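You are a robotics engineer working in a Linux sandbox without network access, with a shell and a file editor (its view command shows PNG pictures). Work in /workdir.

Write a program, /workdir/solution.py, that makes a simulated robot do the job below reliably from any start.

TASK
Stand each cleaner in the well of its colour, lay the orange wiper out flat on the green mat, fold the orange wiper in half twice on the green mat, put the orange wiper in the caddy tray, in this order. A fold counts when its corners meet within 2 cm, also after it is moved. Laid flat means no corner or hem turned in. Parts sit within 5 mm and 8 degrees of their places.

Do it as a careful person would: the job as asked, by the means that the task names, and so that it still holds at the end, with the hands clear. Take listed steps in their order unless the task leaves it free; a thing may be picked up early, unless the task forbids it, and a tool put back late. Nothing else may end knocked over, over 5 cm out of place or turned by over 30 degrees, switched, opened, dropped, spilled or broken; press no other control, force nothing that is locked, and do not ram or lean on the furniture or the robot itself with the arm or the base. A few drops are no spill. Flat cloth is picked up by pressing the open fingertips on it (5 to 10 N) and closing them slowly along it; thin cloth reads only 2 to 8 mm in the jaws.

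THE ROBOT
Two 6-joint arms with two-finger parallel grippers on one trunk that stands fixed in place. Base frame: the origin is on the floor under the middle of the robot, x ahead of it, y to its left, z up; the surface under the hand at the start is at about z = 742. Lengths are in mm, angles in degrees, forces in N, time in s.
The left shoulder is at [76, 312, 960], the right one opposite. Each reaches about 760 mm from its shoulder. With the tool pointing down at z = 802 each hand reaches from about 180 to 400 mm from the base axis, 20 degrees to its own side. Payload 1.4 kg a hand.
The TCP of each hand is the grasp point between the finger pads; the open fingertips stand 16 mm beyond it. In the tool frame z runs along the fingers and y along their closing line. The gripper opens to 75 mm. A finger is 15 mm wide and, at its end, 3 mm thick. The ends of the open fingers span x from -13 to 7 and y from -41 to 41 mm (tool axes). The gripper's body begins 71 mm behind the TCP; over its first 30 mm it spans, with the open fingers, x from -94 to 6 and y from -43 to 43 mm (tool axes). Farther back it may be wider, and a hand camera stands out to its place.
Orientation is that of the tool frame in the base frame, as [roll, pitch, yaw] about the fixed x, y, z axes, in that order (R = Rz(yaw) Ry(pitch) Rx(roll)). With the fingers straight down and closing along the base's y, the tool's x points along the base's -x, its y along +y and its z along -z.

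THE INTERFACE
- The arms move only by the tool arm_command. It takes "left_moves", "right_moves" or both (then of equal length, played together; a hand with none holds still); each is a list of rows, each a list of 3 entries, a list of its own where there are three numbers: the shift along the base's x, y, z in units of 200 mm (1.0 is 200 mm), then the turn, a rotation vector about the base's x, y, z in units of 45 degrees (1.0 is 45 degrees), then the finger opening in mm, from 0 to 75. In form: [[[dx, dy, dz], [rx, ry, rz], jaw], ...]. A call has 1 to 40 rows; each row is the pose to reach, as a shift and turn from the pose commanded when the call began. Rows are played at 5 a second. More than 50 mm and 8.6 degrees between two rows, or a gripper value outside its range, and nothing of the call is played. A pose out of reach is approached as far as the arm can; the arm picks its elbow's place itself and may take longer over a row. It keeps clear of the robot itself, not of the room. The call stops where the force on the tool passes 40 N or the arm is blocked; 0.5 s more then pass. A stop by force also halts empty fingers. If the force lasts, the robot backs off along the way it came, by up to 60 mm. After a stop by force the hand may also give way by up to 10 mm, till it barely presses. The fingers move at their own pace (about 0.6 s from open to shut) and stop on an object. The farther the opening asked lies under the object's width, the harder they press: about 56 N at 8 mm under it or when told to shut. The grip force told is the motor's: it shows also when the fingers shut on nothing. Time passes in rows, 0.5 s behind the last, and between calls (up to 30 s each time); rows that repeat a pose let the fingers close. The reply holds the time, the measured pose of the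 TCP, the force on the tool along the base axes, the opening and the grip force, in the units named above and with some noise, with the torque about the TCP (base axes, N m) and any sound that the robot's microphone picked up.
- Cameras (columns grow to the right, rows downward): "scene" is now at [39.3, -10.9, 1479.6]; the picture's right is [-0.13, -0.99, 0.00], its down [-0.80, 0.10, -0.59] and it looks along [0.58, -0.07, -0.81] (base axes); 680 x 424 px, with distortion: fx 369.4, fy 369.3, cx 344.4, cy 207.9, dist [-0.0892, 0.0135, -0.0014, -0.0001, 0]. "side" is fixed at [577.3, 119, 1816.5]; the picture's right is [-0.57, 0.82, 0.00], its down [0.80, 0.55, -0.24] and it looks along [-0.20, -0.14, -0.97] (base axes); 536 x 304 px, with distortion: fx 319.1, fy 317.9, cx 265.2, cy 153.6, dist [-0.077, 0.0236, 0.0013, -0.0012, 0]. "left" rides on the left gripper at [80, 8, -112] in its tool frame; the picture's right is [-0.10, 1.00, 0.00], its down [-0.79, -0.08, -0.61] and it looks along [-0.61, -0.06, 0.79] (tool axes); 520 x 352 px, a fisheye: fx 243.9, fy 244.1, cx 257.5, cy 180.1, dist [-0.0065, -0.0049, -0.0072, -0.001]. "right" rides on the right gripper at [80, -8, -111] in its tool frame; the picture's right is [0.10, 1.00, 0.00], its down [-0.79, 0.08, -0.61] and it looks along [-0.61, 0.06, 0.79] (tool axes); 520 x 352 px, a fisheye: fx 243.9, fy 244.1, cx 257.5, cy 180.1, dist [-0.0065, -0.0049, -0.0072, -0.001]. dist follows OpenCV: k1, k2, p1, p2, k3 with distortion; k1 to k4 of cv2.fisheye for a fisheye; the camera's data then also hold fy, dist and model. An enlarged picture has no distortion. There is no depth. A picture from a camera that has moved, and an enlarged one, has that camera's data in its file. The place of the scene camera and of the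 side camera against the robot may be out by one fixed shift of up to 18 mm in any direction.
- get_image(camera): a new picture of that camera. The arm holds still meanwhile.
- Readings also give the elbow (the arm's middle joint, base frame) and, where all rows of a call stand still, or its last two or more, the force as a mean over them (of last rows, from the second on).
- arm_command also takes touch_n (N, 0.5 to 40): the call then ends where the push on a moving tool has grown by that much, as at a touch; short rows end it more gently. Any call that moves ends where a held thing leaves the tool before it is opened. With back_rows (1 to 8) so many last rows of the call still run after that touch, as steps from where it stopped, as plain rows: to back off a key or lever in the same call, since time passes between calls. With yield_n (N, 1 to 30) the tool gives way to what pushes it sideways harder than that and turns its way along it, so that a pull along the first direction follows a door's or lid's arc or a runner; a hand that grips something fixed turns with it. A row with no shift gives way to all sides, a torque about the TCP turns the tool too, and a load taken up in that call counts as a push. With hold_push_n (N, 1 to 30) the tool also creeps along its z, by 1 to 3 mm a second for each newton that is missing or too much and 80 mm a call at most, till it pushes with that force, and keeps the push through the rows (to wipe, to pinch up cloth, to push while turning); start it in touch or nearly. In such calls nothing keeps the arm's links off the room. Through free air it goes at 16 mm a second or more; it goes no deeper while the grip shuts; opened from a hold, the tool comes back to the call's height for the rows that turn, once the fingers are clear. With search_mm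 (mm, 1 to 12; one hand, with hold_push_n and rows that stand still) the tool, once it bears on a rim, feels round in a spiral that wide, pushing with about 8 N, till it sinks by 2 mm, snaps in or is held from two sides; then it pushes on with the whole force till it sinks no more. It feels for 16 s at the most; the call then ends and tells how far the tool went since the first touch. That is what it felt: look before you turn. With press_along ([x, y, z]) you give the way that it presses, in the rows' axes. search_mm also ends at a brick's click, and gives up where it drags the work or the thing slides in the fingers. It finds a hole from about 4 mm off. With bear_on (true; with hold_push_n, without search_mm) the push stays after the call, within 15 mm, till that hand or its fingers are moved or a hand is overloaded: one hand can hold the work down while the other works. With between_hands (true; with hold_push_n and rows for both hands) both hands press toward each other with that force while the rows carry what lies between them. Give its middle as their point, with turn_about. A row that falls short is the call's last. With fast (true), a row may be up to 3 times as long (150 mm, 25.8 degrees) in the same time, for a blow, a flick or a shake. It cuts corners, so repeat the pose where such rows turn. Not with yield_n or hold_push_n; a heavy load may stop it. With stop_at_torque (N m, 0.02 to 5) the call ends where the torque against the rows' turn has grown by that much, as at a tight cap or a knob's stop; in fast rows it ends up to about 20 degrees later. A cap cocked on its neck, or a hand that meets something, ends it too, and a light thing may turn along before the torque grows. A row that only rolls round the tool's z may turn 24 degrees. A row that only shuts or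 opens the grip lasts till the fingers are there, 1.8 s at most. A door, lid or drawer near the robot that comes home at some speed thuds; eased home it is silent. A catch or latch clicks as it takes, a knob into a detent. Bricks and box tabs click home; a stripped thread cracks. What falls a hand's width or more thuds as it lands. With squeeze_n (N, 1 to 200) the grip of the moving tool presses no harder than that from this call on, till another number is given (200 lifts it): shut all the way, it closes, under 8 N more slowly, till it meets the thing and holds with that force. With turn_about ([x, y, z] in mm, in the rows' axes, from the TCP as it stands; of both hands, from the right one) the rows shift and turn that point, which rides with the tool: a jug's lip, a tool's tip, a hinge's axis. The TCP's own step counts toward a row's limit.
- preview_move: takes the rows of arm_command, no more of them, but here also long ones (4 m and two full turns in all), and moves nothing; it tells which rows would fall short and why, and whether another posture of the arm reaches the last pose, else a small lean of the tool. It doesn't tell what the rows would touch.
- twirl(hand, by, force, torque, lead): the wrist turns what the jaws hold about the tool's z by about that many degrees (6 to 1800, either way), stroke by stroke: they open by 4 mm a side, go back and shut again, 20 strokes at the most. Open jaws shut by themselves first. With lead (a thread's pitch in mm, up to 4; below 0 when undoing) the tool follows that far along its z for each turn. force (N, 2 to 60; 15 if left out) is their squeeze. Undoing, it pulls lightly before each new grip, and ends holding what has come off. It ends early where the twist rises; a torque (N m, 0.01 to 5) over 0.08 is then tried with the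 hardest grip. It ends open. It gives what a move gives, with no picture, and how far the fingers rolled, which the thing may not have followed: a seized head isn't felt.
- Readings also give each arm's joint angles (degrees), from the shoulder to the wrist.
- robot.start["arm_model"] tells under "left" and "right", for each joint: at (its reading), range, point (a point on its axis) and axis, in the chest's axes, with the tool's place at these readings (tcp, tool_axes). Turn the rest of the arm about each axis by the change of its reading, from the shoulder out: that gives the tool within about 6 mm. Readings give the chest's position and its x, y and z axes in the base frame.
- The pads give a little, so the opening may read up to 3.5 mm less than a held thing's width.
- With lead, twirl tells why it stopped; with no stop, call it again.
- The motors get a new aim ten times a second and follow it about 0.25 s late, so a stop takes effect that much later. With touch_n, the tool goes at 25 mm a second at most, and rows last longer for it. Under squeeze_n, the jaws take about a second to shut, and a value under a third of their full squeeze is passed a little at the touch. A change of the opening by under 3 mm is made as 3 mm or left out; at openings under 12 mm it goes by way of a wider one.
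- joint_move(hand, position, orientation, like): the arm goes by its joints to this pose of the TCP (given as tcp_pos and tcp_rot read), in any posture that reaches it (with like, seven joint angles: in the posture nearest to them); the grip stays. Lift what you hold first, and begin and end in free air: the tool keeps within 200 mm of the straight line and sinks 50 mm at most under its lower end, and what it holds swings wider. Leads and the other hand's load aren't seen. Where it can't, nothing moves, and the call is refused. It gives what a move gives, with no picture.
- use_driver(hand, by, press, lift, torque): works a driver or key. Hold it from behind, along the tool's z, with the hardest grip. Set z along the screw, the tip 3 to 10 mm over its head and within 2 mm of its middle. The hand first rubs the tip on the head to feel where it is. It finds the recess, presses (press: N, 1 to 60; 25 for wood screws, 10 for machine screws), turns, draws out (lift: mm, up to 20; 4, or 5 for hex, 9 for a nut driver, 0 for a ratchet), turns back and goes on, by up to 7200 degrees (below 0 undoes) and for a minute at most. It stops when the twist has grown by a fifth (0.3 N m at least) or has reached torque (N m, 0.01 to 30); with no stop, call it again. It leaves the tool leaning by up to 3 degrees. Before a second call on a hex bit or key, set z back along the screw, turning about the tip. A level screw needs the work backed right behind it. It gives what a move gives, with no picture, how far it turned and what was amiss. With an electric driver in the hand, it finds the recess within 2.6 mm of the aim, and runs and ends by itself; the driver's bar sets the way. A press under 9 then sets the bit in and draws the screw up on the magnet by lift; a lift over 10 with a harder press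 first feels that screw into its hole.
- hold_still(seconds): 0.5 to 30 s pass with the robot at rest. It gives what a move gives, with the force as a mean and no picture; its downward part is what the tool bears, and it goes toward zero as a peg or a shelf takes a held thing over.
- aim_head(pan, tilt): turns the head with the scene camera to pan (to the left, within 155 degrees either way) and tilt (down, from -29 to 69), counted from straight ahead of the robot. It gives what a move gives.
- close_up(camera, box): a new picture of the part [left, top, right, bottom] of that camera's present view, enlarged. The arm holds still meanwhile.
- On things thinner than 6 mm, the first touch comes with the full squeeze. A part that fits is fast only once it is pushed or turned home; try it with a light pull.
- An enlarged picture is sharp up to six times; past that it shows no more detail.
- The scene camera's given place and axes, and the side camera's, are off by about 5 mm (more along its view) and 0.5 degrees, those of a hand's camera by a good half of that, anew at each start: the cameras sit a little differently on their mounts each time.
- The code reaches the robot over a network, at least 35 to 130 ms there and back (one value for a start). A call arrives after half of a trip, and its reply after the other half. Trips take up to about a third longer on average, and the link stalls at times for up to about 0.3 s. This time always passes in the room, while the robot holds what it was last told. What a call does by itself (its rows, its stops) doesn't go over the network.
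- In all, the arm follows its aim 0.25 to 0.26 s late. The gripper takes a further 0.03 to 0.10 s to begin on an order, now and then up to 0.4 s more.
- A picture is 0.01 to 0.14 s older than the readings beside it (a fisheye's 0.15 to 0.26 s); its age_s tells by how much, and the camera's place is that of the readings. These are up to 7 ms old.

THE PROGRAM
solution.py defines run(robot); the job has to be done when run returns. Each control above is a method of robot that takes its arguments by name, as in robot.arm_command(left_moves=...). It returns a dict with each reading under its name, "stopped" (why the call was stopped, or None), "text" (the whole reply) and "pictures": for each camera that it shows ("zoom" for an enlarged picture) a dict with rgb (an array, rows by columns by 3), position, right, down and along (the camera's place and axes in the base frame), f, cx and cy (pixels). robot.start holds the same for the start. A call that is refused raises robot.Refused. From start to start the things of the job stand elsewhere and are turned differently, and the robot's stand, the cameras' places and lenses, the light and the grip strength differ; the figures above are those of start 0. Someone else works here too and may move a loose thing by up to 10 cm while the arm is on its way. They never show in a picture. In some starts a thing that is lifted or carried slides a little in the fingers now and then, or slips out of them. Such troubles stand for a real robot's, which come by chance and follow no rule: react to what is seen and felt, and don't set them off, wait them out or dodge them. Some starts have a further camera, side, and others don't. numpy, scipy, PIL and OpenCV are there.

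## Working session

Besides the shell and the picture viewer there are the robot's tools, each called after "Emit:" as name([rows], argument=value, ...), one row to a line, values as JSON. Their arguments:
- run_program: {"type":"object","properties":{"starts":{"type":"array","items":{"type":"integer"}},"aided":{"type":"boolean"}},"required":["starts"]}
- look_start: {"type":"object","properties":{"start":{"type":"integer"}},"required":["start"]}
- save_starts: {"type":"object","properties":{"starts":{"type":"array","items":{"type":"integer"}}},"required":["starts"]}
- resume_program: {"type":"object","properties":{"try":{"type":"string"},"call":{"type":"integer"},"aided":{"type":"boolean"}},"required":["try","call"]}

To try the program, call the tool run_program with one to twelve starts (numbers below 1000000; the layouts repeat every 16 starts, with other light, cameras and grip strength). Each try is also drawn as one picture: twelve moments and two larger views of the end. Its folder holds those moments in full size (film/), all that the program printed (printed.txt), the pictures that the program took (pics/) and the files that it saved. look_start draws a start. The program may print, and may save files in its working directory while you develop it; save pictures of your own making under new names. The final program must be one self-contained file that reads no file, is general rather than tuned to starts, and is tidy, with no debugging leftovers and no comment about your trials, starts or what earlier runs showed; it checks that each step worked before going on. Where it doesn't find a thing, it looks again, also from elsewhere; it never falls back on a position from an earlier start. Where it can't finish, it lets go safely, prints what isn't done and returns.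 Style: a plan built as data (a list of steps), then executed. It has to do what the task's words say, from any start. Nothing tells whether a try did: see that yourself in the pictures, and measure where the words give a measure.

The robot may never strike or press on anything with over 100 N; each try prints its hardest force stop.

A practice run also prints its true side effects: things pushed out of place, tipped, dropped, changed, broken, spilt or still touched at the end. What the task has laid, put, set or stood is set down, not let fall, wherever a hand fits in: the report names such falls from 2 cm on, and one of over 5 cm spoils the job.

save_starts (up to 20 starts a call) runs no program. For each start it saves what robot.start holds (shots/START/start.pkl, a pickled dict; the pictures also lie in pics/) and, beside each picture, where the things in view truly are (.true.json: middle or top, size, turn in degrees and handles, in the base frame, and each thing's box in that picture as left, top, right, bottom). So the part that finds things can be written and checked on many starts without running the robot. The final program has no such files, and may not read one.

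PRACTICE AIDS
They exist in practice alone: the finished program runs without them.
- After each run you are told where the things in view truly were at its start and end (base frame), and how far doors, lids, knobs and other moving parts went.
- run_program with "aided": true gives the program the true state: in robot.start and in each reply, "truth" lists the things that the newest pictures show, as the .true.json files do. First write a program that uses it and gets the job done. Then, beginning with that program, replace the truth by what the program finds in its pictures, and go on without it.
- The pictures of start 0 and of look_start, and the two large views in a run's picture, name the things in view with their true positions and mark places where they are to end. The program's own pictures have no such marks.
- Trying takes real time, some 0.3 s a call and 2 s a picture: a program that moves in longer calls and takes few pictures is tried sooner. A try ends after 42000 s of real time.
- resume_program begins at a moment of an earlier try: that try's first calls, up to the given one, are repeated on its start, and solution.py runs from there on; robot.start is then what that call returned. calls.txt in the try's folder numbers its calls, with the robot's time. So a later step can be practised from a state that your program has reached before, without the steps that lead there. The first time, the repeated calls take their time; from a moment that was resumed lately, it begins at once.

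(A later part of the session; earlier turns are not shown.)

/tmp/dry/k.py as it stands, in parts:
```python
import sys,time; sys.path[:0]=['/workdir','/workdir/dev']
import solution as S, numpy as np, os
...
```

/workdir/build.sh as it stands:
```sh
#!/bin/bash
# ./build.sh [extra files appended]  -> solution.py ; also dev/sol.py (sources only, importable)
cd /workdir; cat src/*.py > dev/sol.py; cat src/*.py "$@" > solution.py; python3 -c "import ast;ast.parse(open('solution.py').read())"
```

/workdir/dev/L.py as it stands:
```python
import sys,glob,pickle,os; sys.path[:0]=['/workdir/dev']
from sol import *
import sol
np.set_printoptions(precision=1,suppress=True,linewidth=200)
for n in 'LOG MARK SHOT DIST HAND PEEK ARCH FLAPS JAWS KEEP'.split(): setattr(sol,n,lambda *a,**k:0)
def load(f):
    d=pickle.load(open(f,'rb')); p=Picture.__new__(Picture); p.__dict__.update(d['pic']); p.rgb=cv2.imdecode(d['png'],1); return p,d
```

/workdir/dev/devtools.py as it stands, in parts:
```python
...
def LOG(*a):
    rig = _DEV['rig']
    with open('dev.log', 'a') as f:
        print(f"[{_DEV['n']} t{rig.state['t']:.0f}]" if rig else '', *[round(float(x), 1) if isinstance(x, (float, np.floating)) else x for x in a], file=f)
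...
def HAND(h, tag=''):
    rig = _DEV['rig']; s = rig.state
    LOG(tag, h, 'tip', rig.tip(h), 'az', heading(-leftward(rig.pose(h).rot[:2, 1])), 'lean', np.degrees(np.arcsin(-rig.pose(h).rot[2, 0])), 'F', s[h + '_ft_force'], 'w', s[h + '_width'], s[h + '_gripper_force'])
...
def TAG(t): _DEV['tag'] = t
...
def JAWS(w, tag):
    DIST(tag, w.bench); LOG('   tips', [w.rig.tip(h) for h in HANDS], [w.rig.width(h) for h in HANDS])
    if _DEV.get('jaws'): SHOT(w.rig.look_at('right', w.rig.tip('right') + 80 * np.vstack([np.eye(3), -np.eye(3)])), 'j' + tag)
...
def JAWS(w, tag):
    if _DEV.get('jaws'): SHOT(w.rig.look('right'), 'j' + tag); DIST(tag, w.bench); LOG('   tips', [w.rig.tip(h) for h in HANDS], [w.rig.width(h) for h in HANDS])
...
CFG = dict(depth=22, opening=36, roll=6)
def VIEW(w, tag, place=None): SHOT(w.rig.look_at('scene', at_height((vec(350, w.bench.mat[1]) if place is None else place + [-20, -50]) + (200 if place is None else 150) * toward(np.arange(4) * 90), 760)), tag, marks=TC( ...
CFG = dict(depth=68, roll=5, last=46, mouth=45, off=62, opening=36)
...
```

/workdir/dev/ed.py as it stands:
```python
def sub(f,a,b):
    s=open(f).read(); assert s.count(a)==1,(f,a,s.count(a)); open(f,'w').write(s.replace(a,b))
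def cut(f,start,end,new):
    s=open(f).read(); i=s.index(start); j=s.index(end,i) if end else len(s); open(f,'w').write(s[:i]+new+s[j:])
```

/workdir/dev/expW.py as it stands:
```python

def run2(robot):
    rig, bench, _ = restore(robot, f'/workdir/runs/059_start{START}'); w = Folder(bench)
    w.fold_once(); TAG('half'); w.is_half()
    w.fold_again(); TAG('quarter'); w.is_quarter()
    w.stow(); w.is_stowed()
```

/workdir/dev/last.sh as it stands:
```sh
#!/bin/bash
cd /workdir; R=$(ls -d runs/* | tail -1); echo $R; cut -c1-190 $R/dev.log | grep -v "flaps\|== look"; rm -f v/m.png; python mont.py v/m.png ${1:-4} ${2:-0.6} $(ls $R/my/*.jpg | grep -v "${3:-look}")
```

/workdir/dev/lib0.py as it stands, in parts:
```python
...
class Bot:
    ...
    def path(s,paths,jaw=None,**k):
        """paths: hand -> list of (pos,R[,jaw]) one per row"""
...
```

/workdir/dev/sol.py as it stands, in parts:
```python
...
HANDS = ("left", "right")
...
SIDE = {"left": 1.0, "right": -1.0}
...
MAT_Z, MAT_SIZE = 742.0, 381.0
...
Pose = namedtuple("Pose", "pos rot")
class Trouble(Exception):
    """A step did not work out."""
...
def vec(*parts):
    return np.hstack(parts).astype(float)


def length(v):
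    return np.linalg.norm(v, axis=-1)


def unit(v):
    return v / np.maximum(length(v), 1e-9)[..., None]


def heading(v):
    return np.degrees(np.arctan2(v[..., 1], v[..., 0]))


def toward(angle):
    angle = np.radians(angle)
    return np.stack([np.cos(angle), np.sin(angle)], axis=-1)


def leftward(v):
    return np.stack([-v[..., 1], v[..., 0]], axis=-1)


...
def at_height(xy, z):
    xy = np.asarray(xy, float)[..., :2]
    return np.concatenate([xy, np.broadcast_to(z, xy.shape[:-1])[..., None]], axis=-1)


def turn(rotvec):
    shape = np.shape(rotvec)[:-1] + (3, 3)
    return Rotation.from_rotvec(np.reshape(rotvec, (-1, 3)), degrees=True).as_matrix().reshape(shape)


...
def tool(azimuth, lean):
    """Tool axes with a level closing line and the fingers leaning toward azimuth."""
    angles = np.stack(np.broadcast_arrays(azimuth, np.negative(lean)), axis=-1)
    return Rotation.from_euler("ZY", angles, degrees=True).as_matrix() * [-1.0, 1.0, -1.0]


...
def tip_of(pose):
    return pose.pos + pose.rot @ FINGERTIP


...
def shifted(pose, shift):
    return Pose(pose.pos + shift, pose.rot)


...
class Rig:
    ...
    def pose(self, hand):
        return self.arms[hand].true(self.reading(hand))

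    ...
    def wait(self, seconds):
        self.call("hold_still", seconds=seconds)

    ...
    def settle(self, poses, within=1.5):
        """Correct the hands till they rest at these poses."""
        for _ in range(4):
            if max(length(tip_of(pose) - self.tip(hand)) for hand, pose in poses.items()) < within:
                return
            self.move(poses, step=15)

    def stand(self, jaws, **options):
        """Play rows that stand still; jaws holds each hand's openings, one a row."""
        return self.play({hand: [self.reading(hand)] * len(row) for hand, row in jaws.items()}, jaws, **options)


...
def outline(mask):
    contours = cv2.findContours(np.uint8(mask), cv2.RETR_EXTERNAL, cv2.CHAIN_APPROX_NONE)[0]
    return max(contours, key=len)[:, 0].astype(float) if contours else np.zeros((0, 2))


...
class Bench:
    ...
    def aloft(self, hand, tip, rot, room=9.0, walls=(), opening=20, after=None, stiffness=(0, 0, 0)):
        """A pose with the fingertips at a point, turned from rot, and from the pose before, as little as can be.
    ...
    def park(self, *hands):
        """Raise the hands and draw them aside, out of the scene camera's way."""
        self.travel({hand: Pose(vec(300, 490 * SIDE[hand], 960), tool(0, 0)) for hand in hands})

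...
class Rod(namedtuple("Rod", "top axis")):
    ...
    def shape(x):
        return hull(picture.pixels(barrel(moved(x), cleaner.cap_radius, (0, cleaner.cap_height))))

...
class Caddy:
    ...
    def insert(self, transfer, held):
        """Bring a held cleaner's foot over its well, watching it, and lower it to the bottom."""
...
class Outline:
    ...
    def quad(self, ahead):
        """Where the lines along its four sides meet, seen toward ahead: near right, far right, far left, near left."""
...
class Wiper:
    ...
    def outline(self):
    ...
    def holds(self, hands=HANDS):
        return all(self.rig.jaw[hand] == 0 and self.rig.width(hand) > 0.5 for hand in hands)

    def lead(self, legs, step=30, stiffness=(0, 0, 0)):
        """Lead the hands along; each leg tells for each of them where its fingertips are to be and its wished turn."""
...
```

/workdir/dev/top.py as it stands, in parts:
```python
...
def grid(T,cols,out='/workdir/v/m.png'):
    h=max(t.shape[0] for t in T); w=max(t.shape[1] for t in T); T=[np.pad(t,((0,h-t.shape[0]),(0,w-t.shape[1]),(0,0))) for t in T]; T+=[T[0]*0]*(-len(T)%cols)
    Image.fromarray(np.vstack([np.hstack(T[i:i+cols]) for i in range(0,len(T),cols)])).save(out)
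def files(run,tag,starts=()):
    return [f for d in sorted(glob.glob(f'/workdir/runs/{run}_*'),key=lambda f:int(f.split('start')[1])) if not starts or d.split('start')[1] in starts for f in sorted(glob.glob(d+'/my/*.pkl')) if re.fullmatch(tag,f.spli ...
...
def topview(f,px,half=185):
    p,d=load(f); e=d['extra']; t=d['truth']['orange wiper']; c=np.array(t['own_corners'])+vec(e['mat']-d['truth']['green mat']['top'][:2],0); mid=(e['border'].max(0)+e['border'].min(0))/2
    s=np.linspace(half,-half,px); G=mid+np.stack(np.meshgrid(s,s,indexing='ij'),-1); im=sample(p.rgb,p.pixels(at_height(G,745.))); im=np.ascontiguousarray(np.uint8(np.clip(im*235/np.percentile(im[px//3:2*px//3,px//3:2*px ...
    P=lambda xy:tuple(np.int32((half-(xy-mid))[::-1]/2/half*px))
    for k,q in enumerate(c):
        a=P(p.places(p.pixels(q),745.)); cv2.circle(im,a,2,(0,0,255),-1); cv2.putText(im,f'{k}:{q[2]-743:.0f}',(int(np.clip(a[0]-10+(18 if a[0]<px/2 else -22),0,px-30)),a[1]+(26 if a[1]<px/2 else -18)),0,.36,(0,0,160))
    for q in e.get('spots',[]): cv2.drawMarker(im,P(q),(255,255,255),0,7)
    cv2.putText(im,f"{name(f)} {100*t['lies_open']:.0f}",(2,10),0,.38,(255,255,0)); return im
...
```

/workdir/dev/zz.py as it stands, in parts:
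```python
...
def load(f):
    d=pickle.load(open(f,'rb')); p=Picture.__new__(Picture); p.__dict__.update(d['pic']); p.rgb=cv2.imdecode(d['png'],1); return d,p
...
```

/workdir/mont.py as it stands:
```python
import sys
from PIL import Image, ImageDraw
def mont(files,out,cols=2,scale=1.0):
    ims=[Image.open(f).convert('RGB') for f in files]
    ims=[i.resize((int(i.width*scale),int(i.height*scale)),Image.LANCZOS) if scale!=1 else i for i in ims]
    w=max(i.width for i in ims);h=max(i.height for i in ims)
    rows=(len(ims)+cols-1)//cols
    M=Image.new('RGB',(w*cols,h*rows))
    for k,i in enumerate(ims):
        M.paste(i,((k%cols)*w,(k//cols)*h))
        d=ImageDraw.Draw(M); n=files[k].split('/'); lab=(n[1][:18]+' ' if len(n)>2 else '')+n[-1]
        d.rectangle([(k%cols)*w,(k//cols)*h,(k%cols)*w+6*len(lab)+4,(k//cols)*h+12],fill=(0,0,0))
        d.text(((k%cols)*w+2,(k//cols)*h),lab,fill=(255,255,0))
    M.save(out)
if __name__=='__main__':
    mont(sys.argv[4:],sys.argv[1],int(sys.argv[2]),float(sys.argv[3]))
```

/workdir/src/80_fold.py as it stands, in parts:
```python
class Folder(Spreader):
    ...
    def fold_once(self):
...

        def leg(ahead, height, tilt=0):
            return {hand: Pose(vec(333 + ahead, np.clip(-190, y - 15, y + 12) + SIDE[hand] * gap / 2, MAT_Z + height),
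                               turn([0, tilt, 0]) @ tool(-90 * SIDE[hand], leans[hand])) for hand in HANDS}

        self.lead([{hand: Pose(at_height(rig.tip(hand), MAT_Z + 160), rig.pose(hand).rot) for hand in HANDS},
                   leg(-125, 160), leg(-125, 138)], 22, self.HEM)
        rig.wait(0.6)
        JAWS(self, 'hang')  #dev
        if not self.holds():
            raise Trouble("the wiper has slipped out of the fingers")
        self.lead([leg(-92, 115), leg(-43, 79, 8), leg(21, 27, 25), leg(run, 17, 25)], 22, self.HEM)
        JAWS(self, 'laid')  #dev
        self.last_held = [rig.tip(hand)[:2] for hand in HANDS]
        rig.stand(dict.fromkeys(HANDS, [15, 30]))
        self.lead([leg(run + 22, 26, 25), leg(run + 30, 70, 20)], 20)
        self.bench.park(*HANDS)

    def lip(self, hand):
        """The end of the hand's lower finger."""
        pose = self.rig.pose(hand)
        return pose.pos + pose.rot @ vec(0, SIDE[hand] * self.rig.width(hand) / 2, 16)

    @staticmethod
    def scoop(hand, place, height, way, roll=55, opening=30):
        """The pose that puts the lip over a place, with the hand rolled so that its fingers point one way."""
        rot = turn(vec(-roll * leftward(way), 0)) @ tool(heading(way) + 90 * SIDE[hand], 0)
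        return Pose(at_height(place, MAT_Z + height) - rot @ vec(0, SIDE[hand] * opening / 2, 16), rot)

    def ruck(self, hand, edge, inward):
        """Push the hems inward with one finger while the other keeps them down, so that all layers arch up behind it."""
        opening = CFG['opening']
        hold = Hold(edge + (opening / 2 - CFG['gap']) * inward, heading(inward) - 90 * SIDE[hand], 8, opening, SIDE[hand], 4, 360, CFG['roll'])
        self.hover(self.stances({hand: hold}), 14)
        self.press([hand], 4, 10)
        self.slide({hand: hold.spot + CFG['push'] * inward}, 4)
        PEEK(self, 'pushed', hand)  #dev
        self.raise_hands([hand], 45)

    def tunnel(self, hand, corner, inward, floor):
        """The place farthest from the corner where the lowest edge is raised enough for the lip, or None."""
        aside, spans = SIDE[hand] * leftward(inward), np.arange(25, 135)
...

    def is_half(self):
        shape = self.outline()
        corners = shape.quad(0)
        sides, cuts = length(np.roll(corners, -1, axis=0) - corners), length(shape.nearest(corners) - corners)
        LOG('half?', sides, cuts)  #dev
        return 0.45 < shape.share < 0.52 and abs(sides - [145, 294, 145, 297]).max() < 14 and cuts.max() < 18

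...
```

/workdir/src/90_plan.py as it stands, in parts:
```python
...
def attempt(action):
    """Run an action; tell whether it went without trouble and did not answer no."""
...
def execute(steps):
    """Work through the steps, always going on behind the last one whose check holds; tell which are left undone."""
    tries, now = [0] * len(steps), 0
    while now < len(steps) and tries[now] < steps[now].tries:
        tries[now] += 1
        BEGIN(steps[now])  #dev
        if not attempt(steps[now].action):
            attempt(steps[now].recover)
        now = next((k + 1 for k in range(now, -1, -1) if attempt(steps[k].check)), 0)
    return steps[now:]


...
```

```bash
cd /workdir; dev/last.sh 4 0.6 'look\|over'
```

```text
runs/082_start125
[6 t230] down [396.2  -0.7 744. ] left tip [397.3  -0.5 746.3] az -94.0 lean -10.4 F [-3.0, 2.3, 7.9] w 52.1 0.0
[6 t230] down [ 378.2 -276.2  744. ] right tip [ 379.  -276.1  749. ] az 86.6 lean 5.0 F [-3.5, -0.2, 10.1] w 52.1 0.0
[7 t232]   stop: stopped in row 5 (left hand): the held thing left the tool; the commanded pose is now the measured one
[8 t235] shut left tip [393.9   4.9 745.7] az -94.0 lean -12.4 F [-4.4, 1.5, 8.1] w 2.0 56.4
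[8 t235] shut right tip [ 380.5 -277.5  747.2] az 86.4 lean 4.4 F [-2.7, 1.3, 11.6] w 2.4 42.9
[9 t237] NIP [2.0, 2.4]
[10 t237] overhang left [-132.7  132. ] -0.8 true [[-8, -126, 1], [4, 120, 21], [293, 130, 7], [287, -125, 1]]
[11 t237] overhang right [-134.9  131.1] -3.8 true [[290, 131, 0], [278, -115, 21], [-11, -125, 7], [-6, 130, 1]]
[17 t253] HELD [[381.4, -49.8], [386.6, -329.7]] 4.6
[18 t253] half C [[257, -38, 744], [266, -42, 743], [252, -337, 743], [251, -331, 744]] d [9, 295, 6, 293, 299, 289] top 766.0 open 0.5
[22 t258] phi30 C [[258, -38, 743], [266, -42, 743], [252, -337, 743], [251, -331, 744]] d [8, 295, 6, 293, 299, 289] top 796.0 open 0.44
[22 t258]  right tip [ 319.3 -307.6  787.3] az 61.4 lean 4.0 F [2.2, 0.5, -1.3] w 2.4 42.7
[25 t261] phi60 C [[258, -38, 743], [266, -42, 743], [252, -337, 743], [251, -331, 744]] d [8, 295, 6, 293, 299, 289] top 789.0 open 0.41
[25 t261]  right tip [ 269.4 -257.8  778.9] az 44.4 lean -4.8 F [-2.4, -2.3, 0.4] w 2.2 42.3
[28 t264] phi90 C [[258, -38, 743], [266, -42, 743], [231, -313, 765], [236, -310, 763]] d [8, 274, 6, 273, 277, 270] top 789.0 open 0.37
[28 t264]  right tip [ 251.7 -193.4  781.1] az 12.8 lean 0.2 F [-1.0, -2.5, 1.3] w 2.2 42.1
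[30 t265] phi105 C [[258, -38, 743], [266, -42, 743], [213, -274, 743], [217, -274, 744]] d [8, 237, 4, 239, 240, 237] top 787.0 open 0.36
[30 t265]  right tip [ 256.1 -157.   779.3] az -2.2 lean 0.1 F [-1.9, -1.9, -0.3] w 2.2 42.2
[32 t267] phi120 C [[258, -38, 743], [266, -42, 743], [200, -233, 744], [204, -235, 743]] d [8, 202, 4, 204, 203, 202] top 788.0 open 0.36
[32 t267]  right tip [ 266.7 -125.6  779.8] az -16.5 lean -1.9 F [1.3, 0.4, -0.6] w 2.2 41.7
[35 t270] phi150 C [[258, -38, 743], [266, -42, 743], [202, -133, 746], [204, -136, 744]] d [8, 111, 4, 111, 110, 112] top 787.0 open 0.33
[35 t270]  right tip [314.9 -74.  781.1] az -58.8 lean 4.1 F [-2.0, -1.6, 0.6] w 2.4 42.4
[38 t273] phi180 C [[260, -37, 743], [266, -42, 743], [248, -56, 750], [248, -59, 746]] d [7, 23, 5, 25, 23, 24] top 768.0 open 0.27
[38 t273]  right tip [378.  -54.2 761.6] az -77.0 lean -1.4 F [1.1, 1.0, -0.6] w 2.4 42.4
[42 t279] == quarter 0.260 C [[260, -37, 743], [266, -42, 743], [248, -56, 750], [248, -59, 747]] d [7, 23, 4, 25, 23, 25] top 760.0 open 0.27
[43 t279] quarter? [147.2 144.1 161.3 154.2] [ 2.8  1.   1.4 11.6]
```

View /workdir/v/m.png

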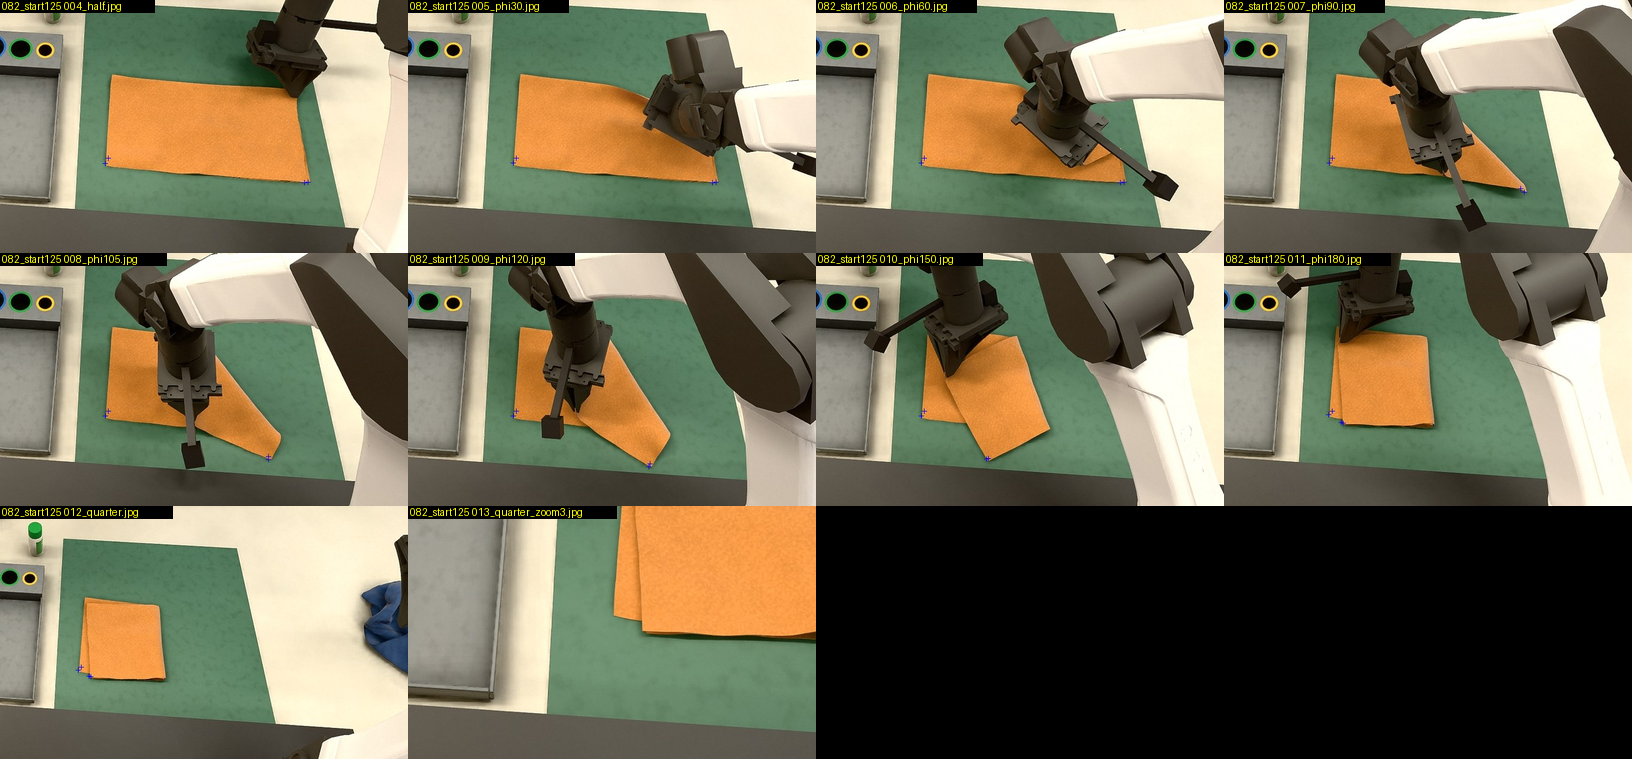

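```bash
cd /workdir; cat > /tmp/e.py <<'EOF'
import sys; sys.path.insert(0,'/workdir/dev')
from ed import *
f='/workdir/src/80_fold.py'
s=open(f).read()
a=s.index("        def leg(ahead, height, tilt=0):"); b=s.index("    def lip(self, hand):")
s=s[:a]+'''        def leg(ahead, height, tilt=0):
            return {hand: Pose(vec(333 + ahead, np.clip(-200, y - 25, y + 12) + SIDE[hand] * gap / 2, MAT_Z + height),
                               turn([0, tilt, 0]) @ tool(-90 * SIDE[hand], leans[hand])) for hand in HANDS}

        self.lead([{hand: Pose(at_height(rig.tip(hand), MAT_Z + 160), rig.pose(hand).rot) for hand in HANDS},
                   leg(-125, 160), leg(-125, 138)], 22, self.HEM)
        rig.wait(0.6)
        JAWS(self, 'hang')  #dev
        if not self.holds():
            raise Trouble("the wiper has slipped out of the fingers")
        self.lead([leg(-92, 115), leg(-43, 79, 8), leg(21, 27, 25), leg(run, 17, 25)], 22, self.HEM)
        JAWS(self, 'laid')  #dev
        self.last_held, self.lean = [rig.tip(hand)[:2] for hand in HANDS], leans["right"]
        self.leave_crease("left")

    def leave_crease(self, hand):
        tip, rot = self.rig.tip(hand), self.rig.pose(hand).rot
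        self.rig.stand({hand: [15, 30]})
        self.lead([{hand: Pose(tip + shift, rot)} for shift in ([22, 0, 9], [30, 0, 53])], 20)
        self.bench.park(hand)

    def fold_again(self):
        """Lead the right end of the crease, low and on a half circle, to its left end: the fold rolls along behind it."""
        rig, shape, (goal, start) = self.rig, self.outline(), self.last_held
        corner, centre, radius, left = shape.quad(0)[3], (goal + start) / 2, length(goal - start) / 2, unit(goal - start)

        def leg(swing, reach, height, tilt=-25):
            azimuth = heading(left) - swing
            return {"right": Pose(at_height(centre - reach * radius * toward(azimuth), MAT_Z + height),
                                  turn(vec(tilt * toward(azimuth), 0)) @ tool(azimuth, self.lean))}

        self.lead([leg(4, 1, 40, 5), leg(15, 0.97, 48, -15)] + [leg(swing, 0.95, 40) for swing in range(30, 151, 15)]
                  + [leg(163, 0.98, 32), leg(176, 1, 22)], 16, (0, 1, 0))
        if not self.holds(["right"]):
            raise Trouble("the wiper has slipped out of the fingers")
        TAG('swung')  #dev
        # The upper corners still stand out over the hem. They move to the left as much as the crease moves ahead.
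        offsets = (self.outline().points - corner) @ np.array([leftward(left), left]).T
        offsets = offsets[offsets[:, 0] > offsets[:, 0].max() - 12]
        short, long = np.clip(offsets[np.argmax(offsets.sum(axis=1))], (0, -55), (45, 0))
        LOG('short', short, 'long', long); HAND('right')  #dev
        end = shifted(rig.pose("right"), vec((CFG['long'] - long - 1.06 * short) * left - short * leftward(left), 0))
        rig.settle({"right": self.bench.aloft("right", tip_of(end), end.rot)})
        VIEW(self, 'laid'); HAND('right')  #dev
        self.leave_crease("right")

'''+s[b:]
a=s.index("    def ruck(self"); b=s.index("    def is_half(self):")
s=s[:a]+s[b:]
open(f,'w').write(s)
sub('/workdir/src/90_plan.py','''        if not attempt(steps[now].action):
            attempt(steps[now].recover)
        now = next((k + 1 for k in range(now, -1, -1) if attempt(steps[k].check)), 0)
''','''        if attempt(steps[now].action) and attempt(steps[now].check):
            now += 1
        else:
            attempt(steps[now].recover)
            now = next((k + 1 for k in range(now, -1, -1) if attempt(steps[k].check)), 0)
''')
EOF
python /tmp/e.py; echo "CFG.update(long=4)" >> dev/devtools.py; sed -i 's/059_start/081_start/' dev/expW.py; ./build.sh dev/devtools.py dev/setup.py dev/expW.py; cd /tmp/dry && V=1 python k.py fold1 fold2 stow 2>&1 | grep -v "stance\|hang\|taken"
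```

```text
(360, -95)
       laid l [385.  17. 759.] az -91 dir [-10.   3.] r [ 385. -257.  759.] az 90 dir [-25.  -0.]
   fold1 26 s cpu 2 room/clear/gap/limb/tilt [  6  29  77  12 -25]     
   fold2 14 s cpu 1 room/clear/gap/limb/tilt [  9  24  99  99 -25]     
       tow l [300. 490. 946.] az -0 dir [-0. -0.] r [282. 195. 790.] az 165 dir [-4.  6.]
   stow 40 s cpu 2 room/clear/gap/limb/tilt [ 10  12  99  76 -55]     r[ 350 -119  783]
(410, -245)
       laid l [403. -96. 759.] az -91 dir [  2. -10.] r [ 403. -370.  759.] az 90 dir [-25.   0.]
   fold1 27 s cpu 2 room/clear/gap/limb/tilt [  9  26  90  54 -25]     
   fold2 14 s cpu 1 room/clear/gap/limb/tilt [ 11  25  99  99 -25]     
       tow l [300. 490. 946.] az -0 dir [-0. -0.] r [332.  45. 790.] az 165 dir [ -4. -14.]
   stow 39 s cpu 2 room/clear/gap/limb/tilt [  9   5  99  99 -55]  r[343 145 755]   r[ 350 -242  783]
(360, -245)
       laid l [385. -96. 759.] az -80 dir [ 5. -9.] r [ 385. -370.  759.] az 90 dir [-25.   0.]
   fold1 27 s cpu 2 room/clear/gap/limb/tilt [  9  21  92  67 -25]     
   fold2 13 s cpu 1 room/clear/gap/limb/tilt [ 12  15  99  99 -25]     
       tow l [300. 490. 946.] az -0 dir [-0. -0.] r [282.  45. 790.] az 166 dir [ -8. -17.]
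   stow 41 s cpu 2 room/clear/gap/limb/tilt [  5   4  99  96 -55]  r[293 145 755]   r[ 350 -242  783]
(360, -45)
       laid l [385.  67. 759.] az -90 dir [-20.  -1.] r [ 385. -207.  759.] az 90 dir [-25.  -0.]
   fold1 26 s cpu 2 room/clear/gap/limb/tilt [  8  27  83  13 -25]     
   fold2 14 s cpu 1 room/clear/gap/limb/tilt [  8  24  99  99 -25]     
       tow l [300. 490. 946.] az -0 dir [-0. -0.] r [282. 245. 790.] az 155 dir [-6. 21.]
   stow 41 s cpu 2 room/clear/gap/limb/tilt [  1  13  99  61 -55] r[293 345 805]    r[350 -69 783]
(360, -195)
       laid l [385. -63. 759.] az -100 dir [11.  8.] r [ 385. -337.  759.] az 90 dir [-25.  -0.]
   fold1 28 s cpu 2 room/clear/gap/limb/tilt [  1  23  65  11 -25] l[389 -24 786]    
   fold2 14 s cpu 1 room/clear/gap/limb/tilt [  9  22  99  99 -25]     
       tow l [300. 490. 946.] az -0 dir [-0. -0.] r [282.  95. 790.] az 166 dir [ -7. -11.]
   stow 40 s cpu 2 room/clear/gap/limb/tilt [  5  10  99  86 -55]  r[293 195 755]   r[ 350 -199  804]
(410, -145)
       laid l [403. -33. 759.] az -91 dir [-4. -3.] r [ 403. -307.  759.] az 90 dir [-25.  -0.]
   fold1 26 s cpu 2 room/clear/gap/limb/tilt [  9  23  84  27 -25]     
   fold2 14 s cpu 1 room/clear/gap/limb/tilt [ 10  25  99  99 -25]     
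       tow l [300. 490. 946.] az -0 dir [-0. -0.] r [332. 145. 790.] az 165 dir [ 1. -0.]
   stow 39 s cpu 1 room/clear/gap/limb/tilt [  9  12  99  99 -55]     r[ 350 -169  803]
```

```bash
cd /workdir; python - <<'EOF'
import sys; sys.path.insert(0,'/workdir/dev')
from ed import *
sub('/workdir/src/80_fold.py',"        return 0.45 < shape.share < 0.52 and abs(sides - [145, 294, 145, 297]).max() < 14 and cuts.max() < 18",
"        return (self.holds([\"right\"]) and 0.45 < shape.share < 0.53\n                and all(abs(sides - [145, 294, 145, 297]) < [25, 25, 14, 14]) and cuts[[0, 3]].max() < 18)")
EOF
./build.sh dev/devtools.py dev/setup.py dev/expW.py
```

```text
(no output)
```

Emit:
resume_program(try="081_start125", call=107, aided=true)

```text
start 125: the program ran to its end; ended at 321 s after 66 calls; force stops 0; side effects: none; picture: runs/083_start125/film.png
truly, at the start (base frame, mm): contact cleaner can middle [674.0, 68.0, 802.0], turned -38.0 degrees; alcohol bottle middle [613.0, 153.0, 790.0], turned 20.0 degrees; swab tube middle [512.0, 53.0, 785.0], turned 20.0 degrees; grease pen middle [504.0, 214.0, 795.0], turned -81.0 degrees; orange wiper middle [313.0, -187.0, 757.0], its own corners [[402.0, -110.0, 745.0], [382.0, -196.0, 743.0], [289.0, -248.0, 743.0], [199.0, -129.0, 743.0]], 36% lying open; green mat top [360.0, -195.0, 742.0], turned 90.0 degrees; caddy tray top [294.0, 130.0, 744.0], turned 90.0 degrees; blue lead middle [294.0, 433.0, 743.0]; brown lead middle [294.0, 535.0, 743.0]; black lead middle [294.0, 331.0, 743.0]; blue plug middle [422.0, 457.0, 746.0], turned -90.0 degrees; blue plug middle [422.0, 409.0, 746.0], turned -90.0 degrees; brown plug middle [422.0, 511.0, 746.0], turned -90.0 degrees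; black plug middle [422.0, 355.0, 746.0], turned -90.0 degrees; brown plug middle [422.0, 559.0, 746.0], turned -90.0 degrees; black plug middle [422.0, 307.0, 746.0], turned -90.0 degrees
truly, at the end (base frame, mm): contact cleaner can middle [674.0, 68.0, 802.0], turned -38.0 degrees; alcohol bottle middle [613.0, 153.0, 790.0], turned 20.0 degrees; swab tube middle [512.0, 53.0, 785.0], turned 20.0 degrees; grease pen middle [504.0, 214.0, 795.0], turned -81.0 degrees; orange wiper middle [312.0, 131.0, 748.0], its own corners [[385.0, 62.0, 746.0], [381.0, 63.0, 745.0], [384.0, 64.0, 754.0], [385.0, 62.0, 752.0]], 25% lying open; green mat top [360.0, -195.0, 742.0], turned 90.0 degrees; caddy tray top [294.0, 130.0, 744.0], turned 90.0 degrees; blue lead middle [294.0, 433.0, 743.0]; brown lead middle [294.0, 535.0, 743.0]; blue plug middle [422.0, 457.0, 746.0], turned -90.0 degrees; brown plug middle [422.0, 511.0, 746.0], turned -90.0 degrees; blue plug middle [422.0, 409.0, 746.0], turned -90.0 degrees; brown plug middle [422.0, 559.0, 746.0], turned -90.0 degrees; black lead middle [294.0, 331.0, 743.0]; black plug middle [422.0, 355.0, 746.0], turned -90.0 degrees; blue work t-shirt middle [374.0, -716.0, 786.0], its own corners (two of the hem, then the upper outer ends) [[473.0, -759.0, 742.0], [440.0, -740.0, 741.0], [471.0, -676.0, 770.0], [470.0, -691.0, 744.0]], the middle of its top edge [315.0, -695.0, 819.0], 12% lying open
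```

```bash
cd /workdir; dev/last.sh 4 0.6 'look\|over\|half_zoom'
```

```text
runs/083_start125
[6 t230] down [396.2  -0.7 744. ] left tip [397.5  -0.3 746.5] az -93.9 lean -10.1 F [-2.2, 2.1, 8.9] w 52.1 0.1
[6 t230] down [ 378.1 -276.2  744. ] right tip [ 379.1 -275.9  748.9] az 86.3 lean 4.9 F [-2.5, 1.6, 11.3] w 52.1 0.0
[7 t232]   stop: stopped in row 5 (right hand): the held thing left the tool; the commanded pose is now the measured one
[8 t235] shut left tip [394.1   4.3 745.6] az -94.2 lean -12.1 F [-4.5, 1.8, 9.2] w 2.2 54.1
[8 t235] shut right tip [ 379.3 -277.8  747.5] az 86.4 lean 4.4 F [-3.5, 1.3, 6.8] w 2.4 50.5
[9 t237] NIP [2.2, 2.2]
[10 t237] overhang left [-132.8  136.2] 3.4 true [[-8, -125, 0], [5, 123, 21], [294, 129, 7], [286, -128, 1]]
[11 t237] overhang right [-136.6  130.6] -6.0 true [[290, 127, 0], [277, -121, 21], [-12, -127, 7], [-4, 130, 1]]
[19 t253] == half 0.510 C [[256, -48, 744], [267, -50, 743], [251, -346, 743], [250, -343, 744]] d [11, 296, 3, 295, 298, 293] top 764.0 open 0.5
[21 t253] half? [149.5 295.3 150.1 296.7] [1.9 4.1 1.2 4.4]
[25 t262] == swung 0.268 C [[258, -48, 743], [267, -50, 743], [239, -78, 747], [239, -79, 744]] d [9, 39, 3, 36, 35, 40] top 769.0 open 0.28
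[25 t262] short 12.5 long -31.6
[25 t262]  right tip [366.7 -66.8 763.1] az -73.6 lean 2.1 F [3.0, 1.5, -1.2] w 2.2 50.7
[28 t264] laid C [[257, -48, 743], [267, -50, 743], [257, -44, 751], [256, -45, 749]] d [10, 14, 2, 6, 8, 13] top 770.0 open 0.25
[28 t264]  right tip [379.7 -43.9 763.8] az -73.9 lean 1.7 F [1.4, 0.9, 0.2] w 2.2 49.9
[32 t271] == quarter 0.258 C [[257, -48, 743], [267, -50, 743], [257, -44, 751], [257, -45, 749]] d [10, 14, 2, 6, 8, 12] top 764.0 open 0.25
[33 t271] quarter? [154.4 153.4 150.3 144.7] [5.8 3.8 3.  2.4]
[40 t279] crease C [[257, -48, 743], [267, -50, 743], [257, -44, 751], [257, -45, 749]] d [10, 14, 2, 6, 8, 12] top 764.0 open 0.26
[40 t279] lip [0.  9.4 2.1]
[42 t281] crease C [[258, -48, 743], [267, -50, 743], [256, -47, 751], [257, -45, 749]] d [9, 13, 3, 6, 8, 12] top 762.0 open 0.25
[42 t281] lip [ 0.6 16.3  6.9]
[44 t283] taken C [[258, -48, 743], [267, -50, 743], [256, -48, 752], [257, -46, 750]] d [9, 14, 3, 7, 9, 12] top 771.0 open 0.24
[44 t283]  right tip [ 325.7 -174.   758.9] az -1.8 lean -0.1 F [1.2, 2.1, 3.1] w 4.2 35.7
[56 t303] tow C [[355, -21, 744], [350, -21, 743], [354, -20, 748], [355, -22, 746]] d [5, 6, 3, 2, 4, 5] top 800.0 open 0.22
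[56 t303]  right tip [282.1 101.8 790.7] az 164.0 lean 3.3 F [1.0, 4.7, 0.0] w 3.3 57.8
[63 t321] == tray 0.0 C [[390, 72, 746], [386, 73, 745], [389, 74, 754], [390, 72, 752]] d [4, 9, 3, 6, 8, 8] top 761.0 open 0.25
```

View /workdir/v/m.png

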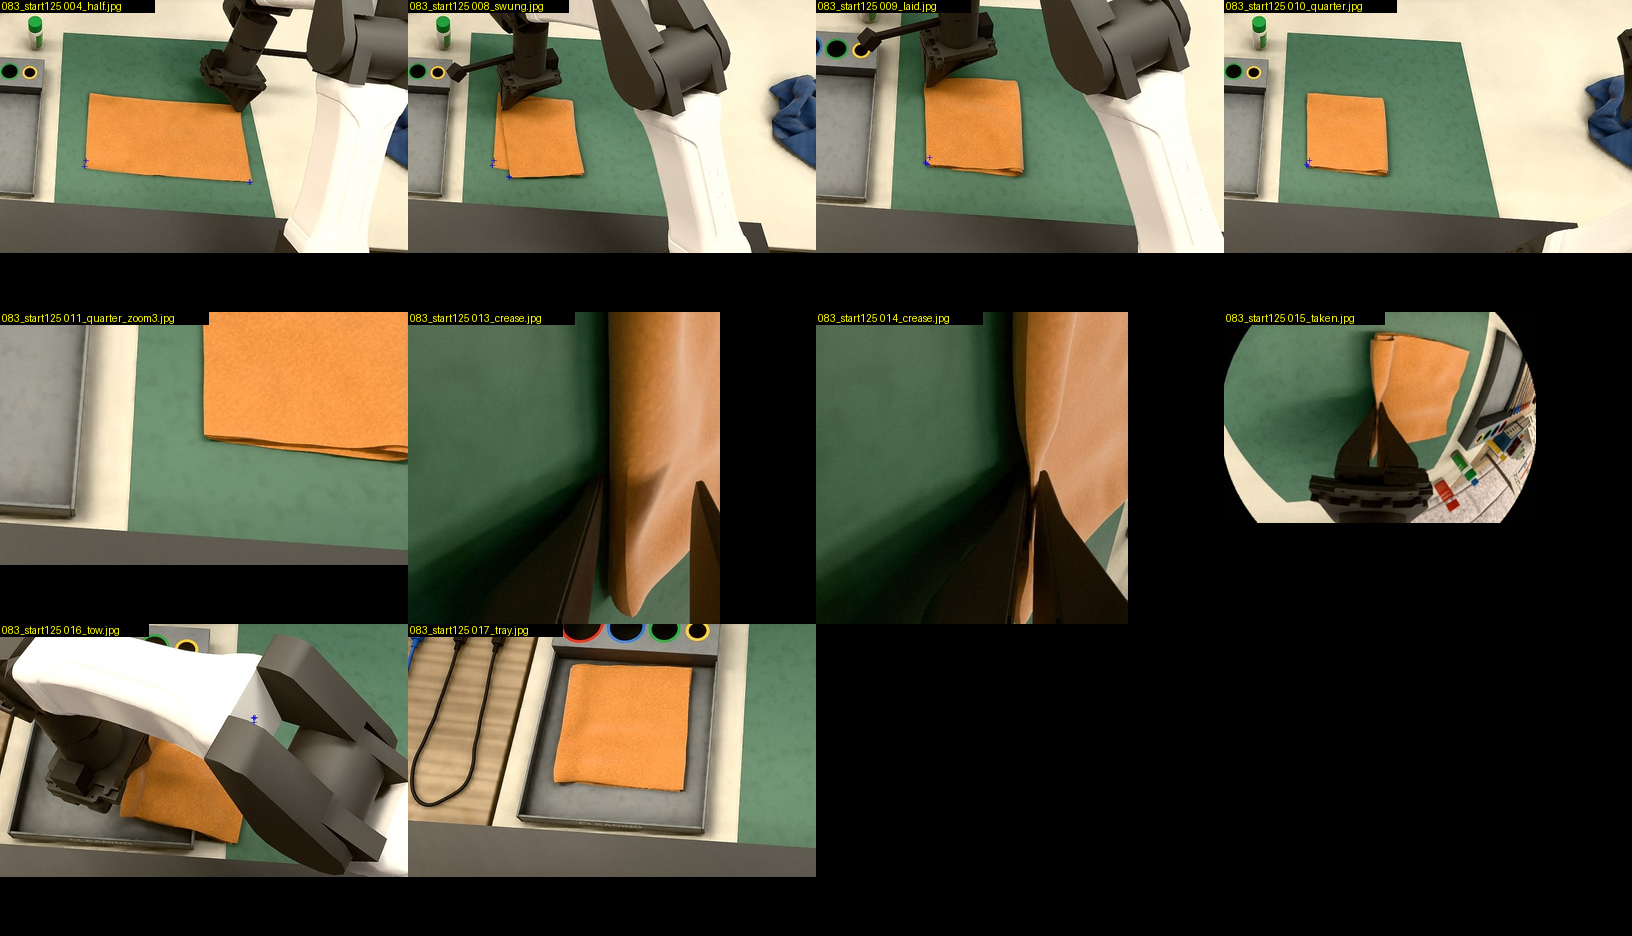

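```bash
cd /workdir; cd dev; cat seq.py top.py; python seq.py 081
```

```text
import sys,glob,re
for f in sorted(glob.glob(f'/workdir/runs/{sys.argv[1]}_*/dev.log'),key=lambda f:int(f.split('start')[1].split('/')[0])):
    out=[]
    for l in open(f):
        m=re.search(r'== (\w+) ([\d.]+) C .* d (\[.*\]) top .* open ([\d.]+)',l)
        if m and m[1] in('half','quarter','tray'): d=eval(m[3]); out.append(f"{m[1][0].upper()}{sorted(d)[:2] if m[1]=='half' else max(d)}".replace(' ',''))
        elif m and m[1] not in('look','trouble'): out.append(f"{m[1][0]}{round(100*float(m[4]))}")
        elif 'TROUBLE' in l: out.append('!'+('miss' if 'missed' in l else 'slip' if 'left the tool' in l or 'slipped' in l else l.split('TROUBLE')[1].strip()[:34].replace(' ','_')))
        elif 'FLAT' in l: out.append('~F' if 'NEARLY' in l else 'F')
        elif 'SEATED' in l: out.append('|')
        elif 'CRASH' in l: out.append('CRASH')
    print(f.split('start')[1].split('/')[0],*out)
"""top.py RUN tagregex minopen maxopen cols px [starts] : rectified top views"""
import re
from L import *
from PIL import Image
def grid(T,cols,out='/workdir/v/m.png'):
    h=max(t.shape[0] for t in T); w=max(t.shape[1] for t in T); T=[np.pad(t,((0,h-t.shape[0]),(0,w-t.shape[1]),(0,0))) for t in T]; T+=[T[0]*0]*(-len(T)%cols)
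    Image.fromarray(np.vstack([np.hstack(T[i:i+cols]) for i in range(0,len(T),cols)])).save(out)
def files(run,tag,starts=()):
    return [f for d in sorted(glob.glob(f'/workdir/runs/{run}_*'),key=lambda f:int(f.split('start')[1])) if not starts or d.split('start')[1] in starts for f in sorted(glob.glob(d+'/my/*.pkl')) if re.fullmatch(tag,f.split('/')[-1][4:-4])]
def name(f): return f.split('start')[1].split('/')[0]+'/'+f.split('/')[-1][:-4].lstrip('0')
def topview(f,px,half=185):
    p,d=load(f); e=d['extra']; t=d['truth']['orange wiper']; c=np.array(t['own_corners'])+vec(e['mat']-d['truth']['green mat']['top'][:2],0); mid=(e['border'].max(0)+e['border'].min(0))/2
    s=np.linspace(half,-half,px); G=mid+np.stack(np.meshgrid(s,s,indexing='ij'),-1); im=sample(p.rgb,p.pixels(at_height(G,745.))); im=np.ascontiguousarray(np.uint8(np.clip(im*235/np.percentile(im[px//3:2*px//3,px//3:2*px//3,0],95),0,255)))
    P=lambda xy:tuple(np.int32((half-(xy-mid))[::-1]/2/half*px))
    for k,q in enumerate(c):
        a=P(p.places(p.pixels(q),745.)); cv2.circle(im,a,2,(0,0,255),-1); cv2.putText(im,f'{k}:{q[2]-743:.0f}',(int(np.clip(a[0]-10+(18 if a[0]<px/2 else -22),0,px-30)),a[1]+(26 if a[1]<px/2 else -18)),0,.36,(0,0,160))
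    for q in e.get('spots',[]): cv2.drawMarker(im,P(q),(255,255,255),0,7)
    cv2.putText(im,f"{name(f)} {100*t['lies_open']:.0f}",(2,10),0,.38,(255,255,0)); return im
if __name__=='__main__':
    a=sys.argv; F=[f for f in files(a[1],a[2],a[7:]) if load(f)[1]['extra'] and float(a[3])<=load(f)[1]['truth']['orange wiper']['lies_open']<=float(a[4])]
    grid([topview(f,int(a[6])) for f in F],int(a[5])); print(len(F))
120 d44 l51 l77 l97 s97 l96 s97 l98 s98 !miss !miss d40 l48 l61 l49 !time_limit
121 !slip d25 d38 l49 l50 l47 l43 l43 l73 l84 l93 s95 !miss !time_limit
122 d33 d41 l40 l36 l43 l43 l49 l68 l71 l60 l71 l72 l62 !time_limit
123 d46 l63 l94 s95 s95 l98 F H[20,42] l87 s89 l98 F H[18,38] l81 l96 s95 !miss l97 !time_limit
124 d27 l64 l97 s96 l95 s96 F H[3,4] Q128 T115
125 d43 l95 s95 l99 F H[6,10] Q21 T19
126 d32 d58 l64 l51 l76 l82 !miss !miss !miss d40 l46 l65 l62 l87 !time_limit
127 d38 l62 l78 l75 l79 l96 s96 F H[5,6] Q25 d21 d23 d36 l41 l48 !time_limit
128 d32 l35 d38 l48 l49 l45 l47 l54 l56 l51 d31 l39 l45 !time_limit
129 d43 d33 l67 l83 l98 F H[2,5] !the_end_of_the_wiper_does_not_rise !the_end_of_the_wiper_does_not_rise Q12 T20
130 d31 l61 l90 s90 s85 l99 l88 s89 l96 s96 F H[9,23] Q221 l52 l97 !time_limit
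131 d26 l38 l81 l95 F H[9,10] Q25 d27 d29 l32 d28 !the_left_hand_has_no_room_at_[497. l58 !time_limit
```

```bash
cd /workdir/dev; python - <<'EOF'
from top import *
T=[]
for st in ('121','122','128','126'):
    F=[f for f in files('081','look',[st]) if load(f)[1]['extra'] and 'spots' in load(f)[1]['extra']]
    F=F[:10]; T+=[topview(f,190) for f in F]+[np.zeros((190,190,3),np.uint8)]*(10-len(F))
grid(T,10)
EOF
```

```text
(no output)
```

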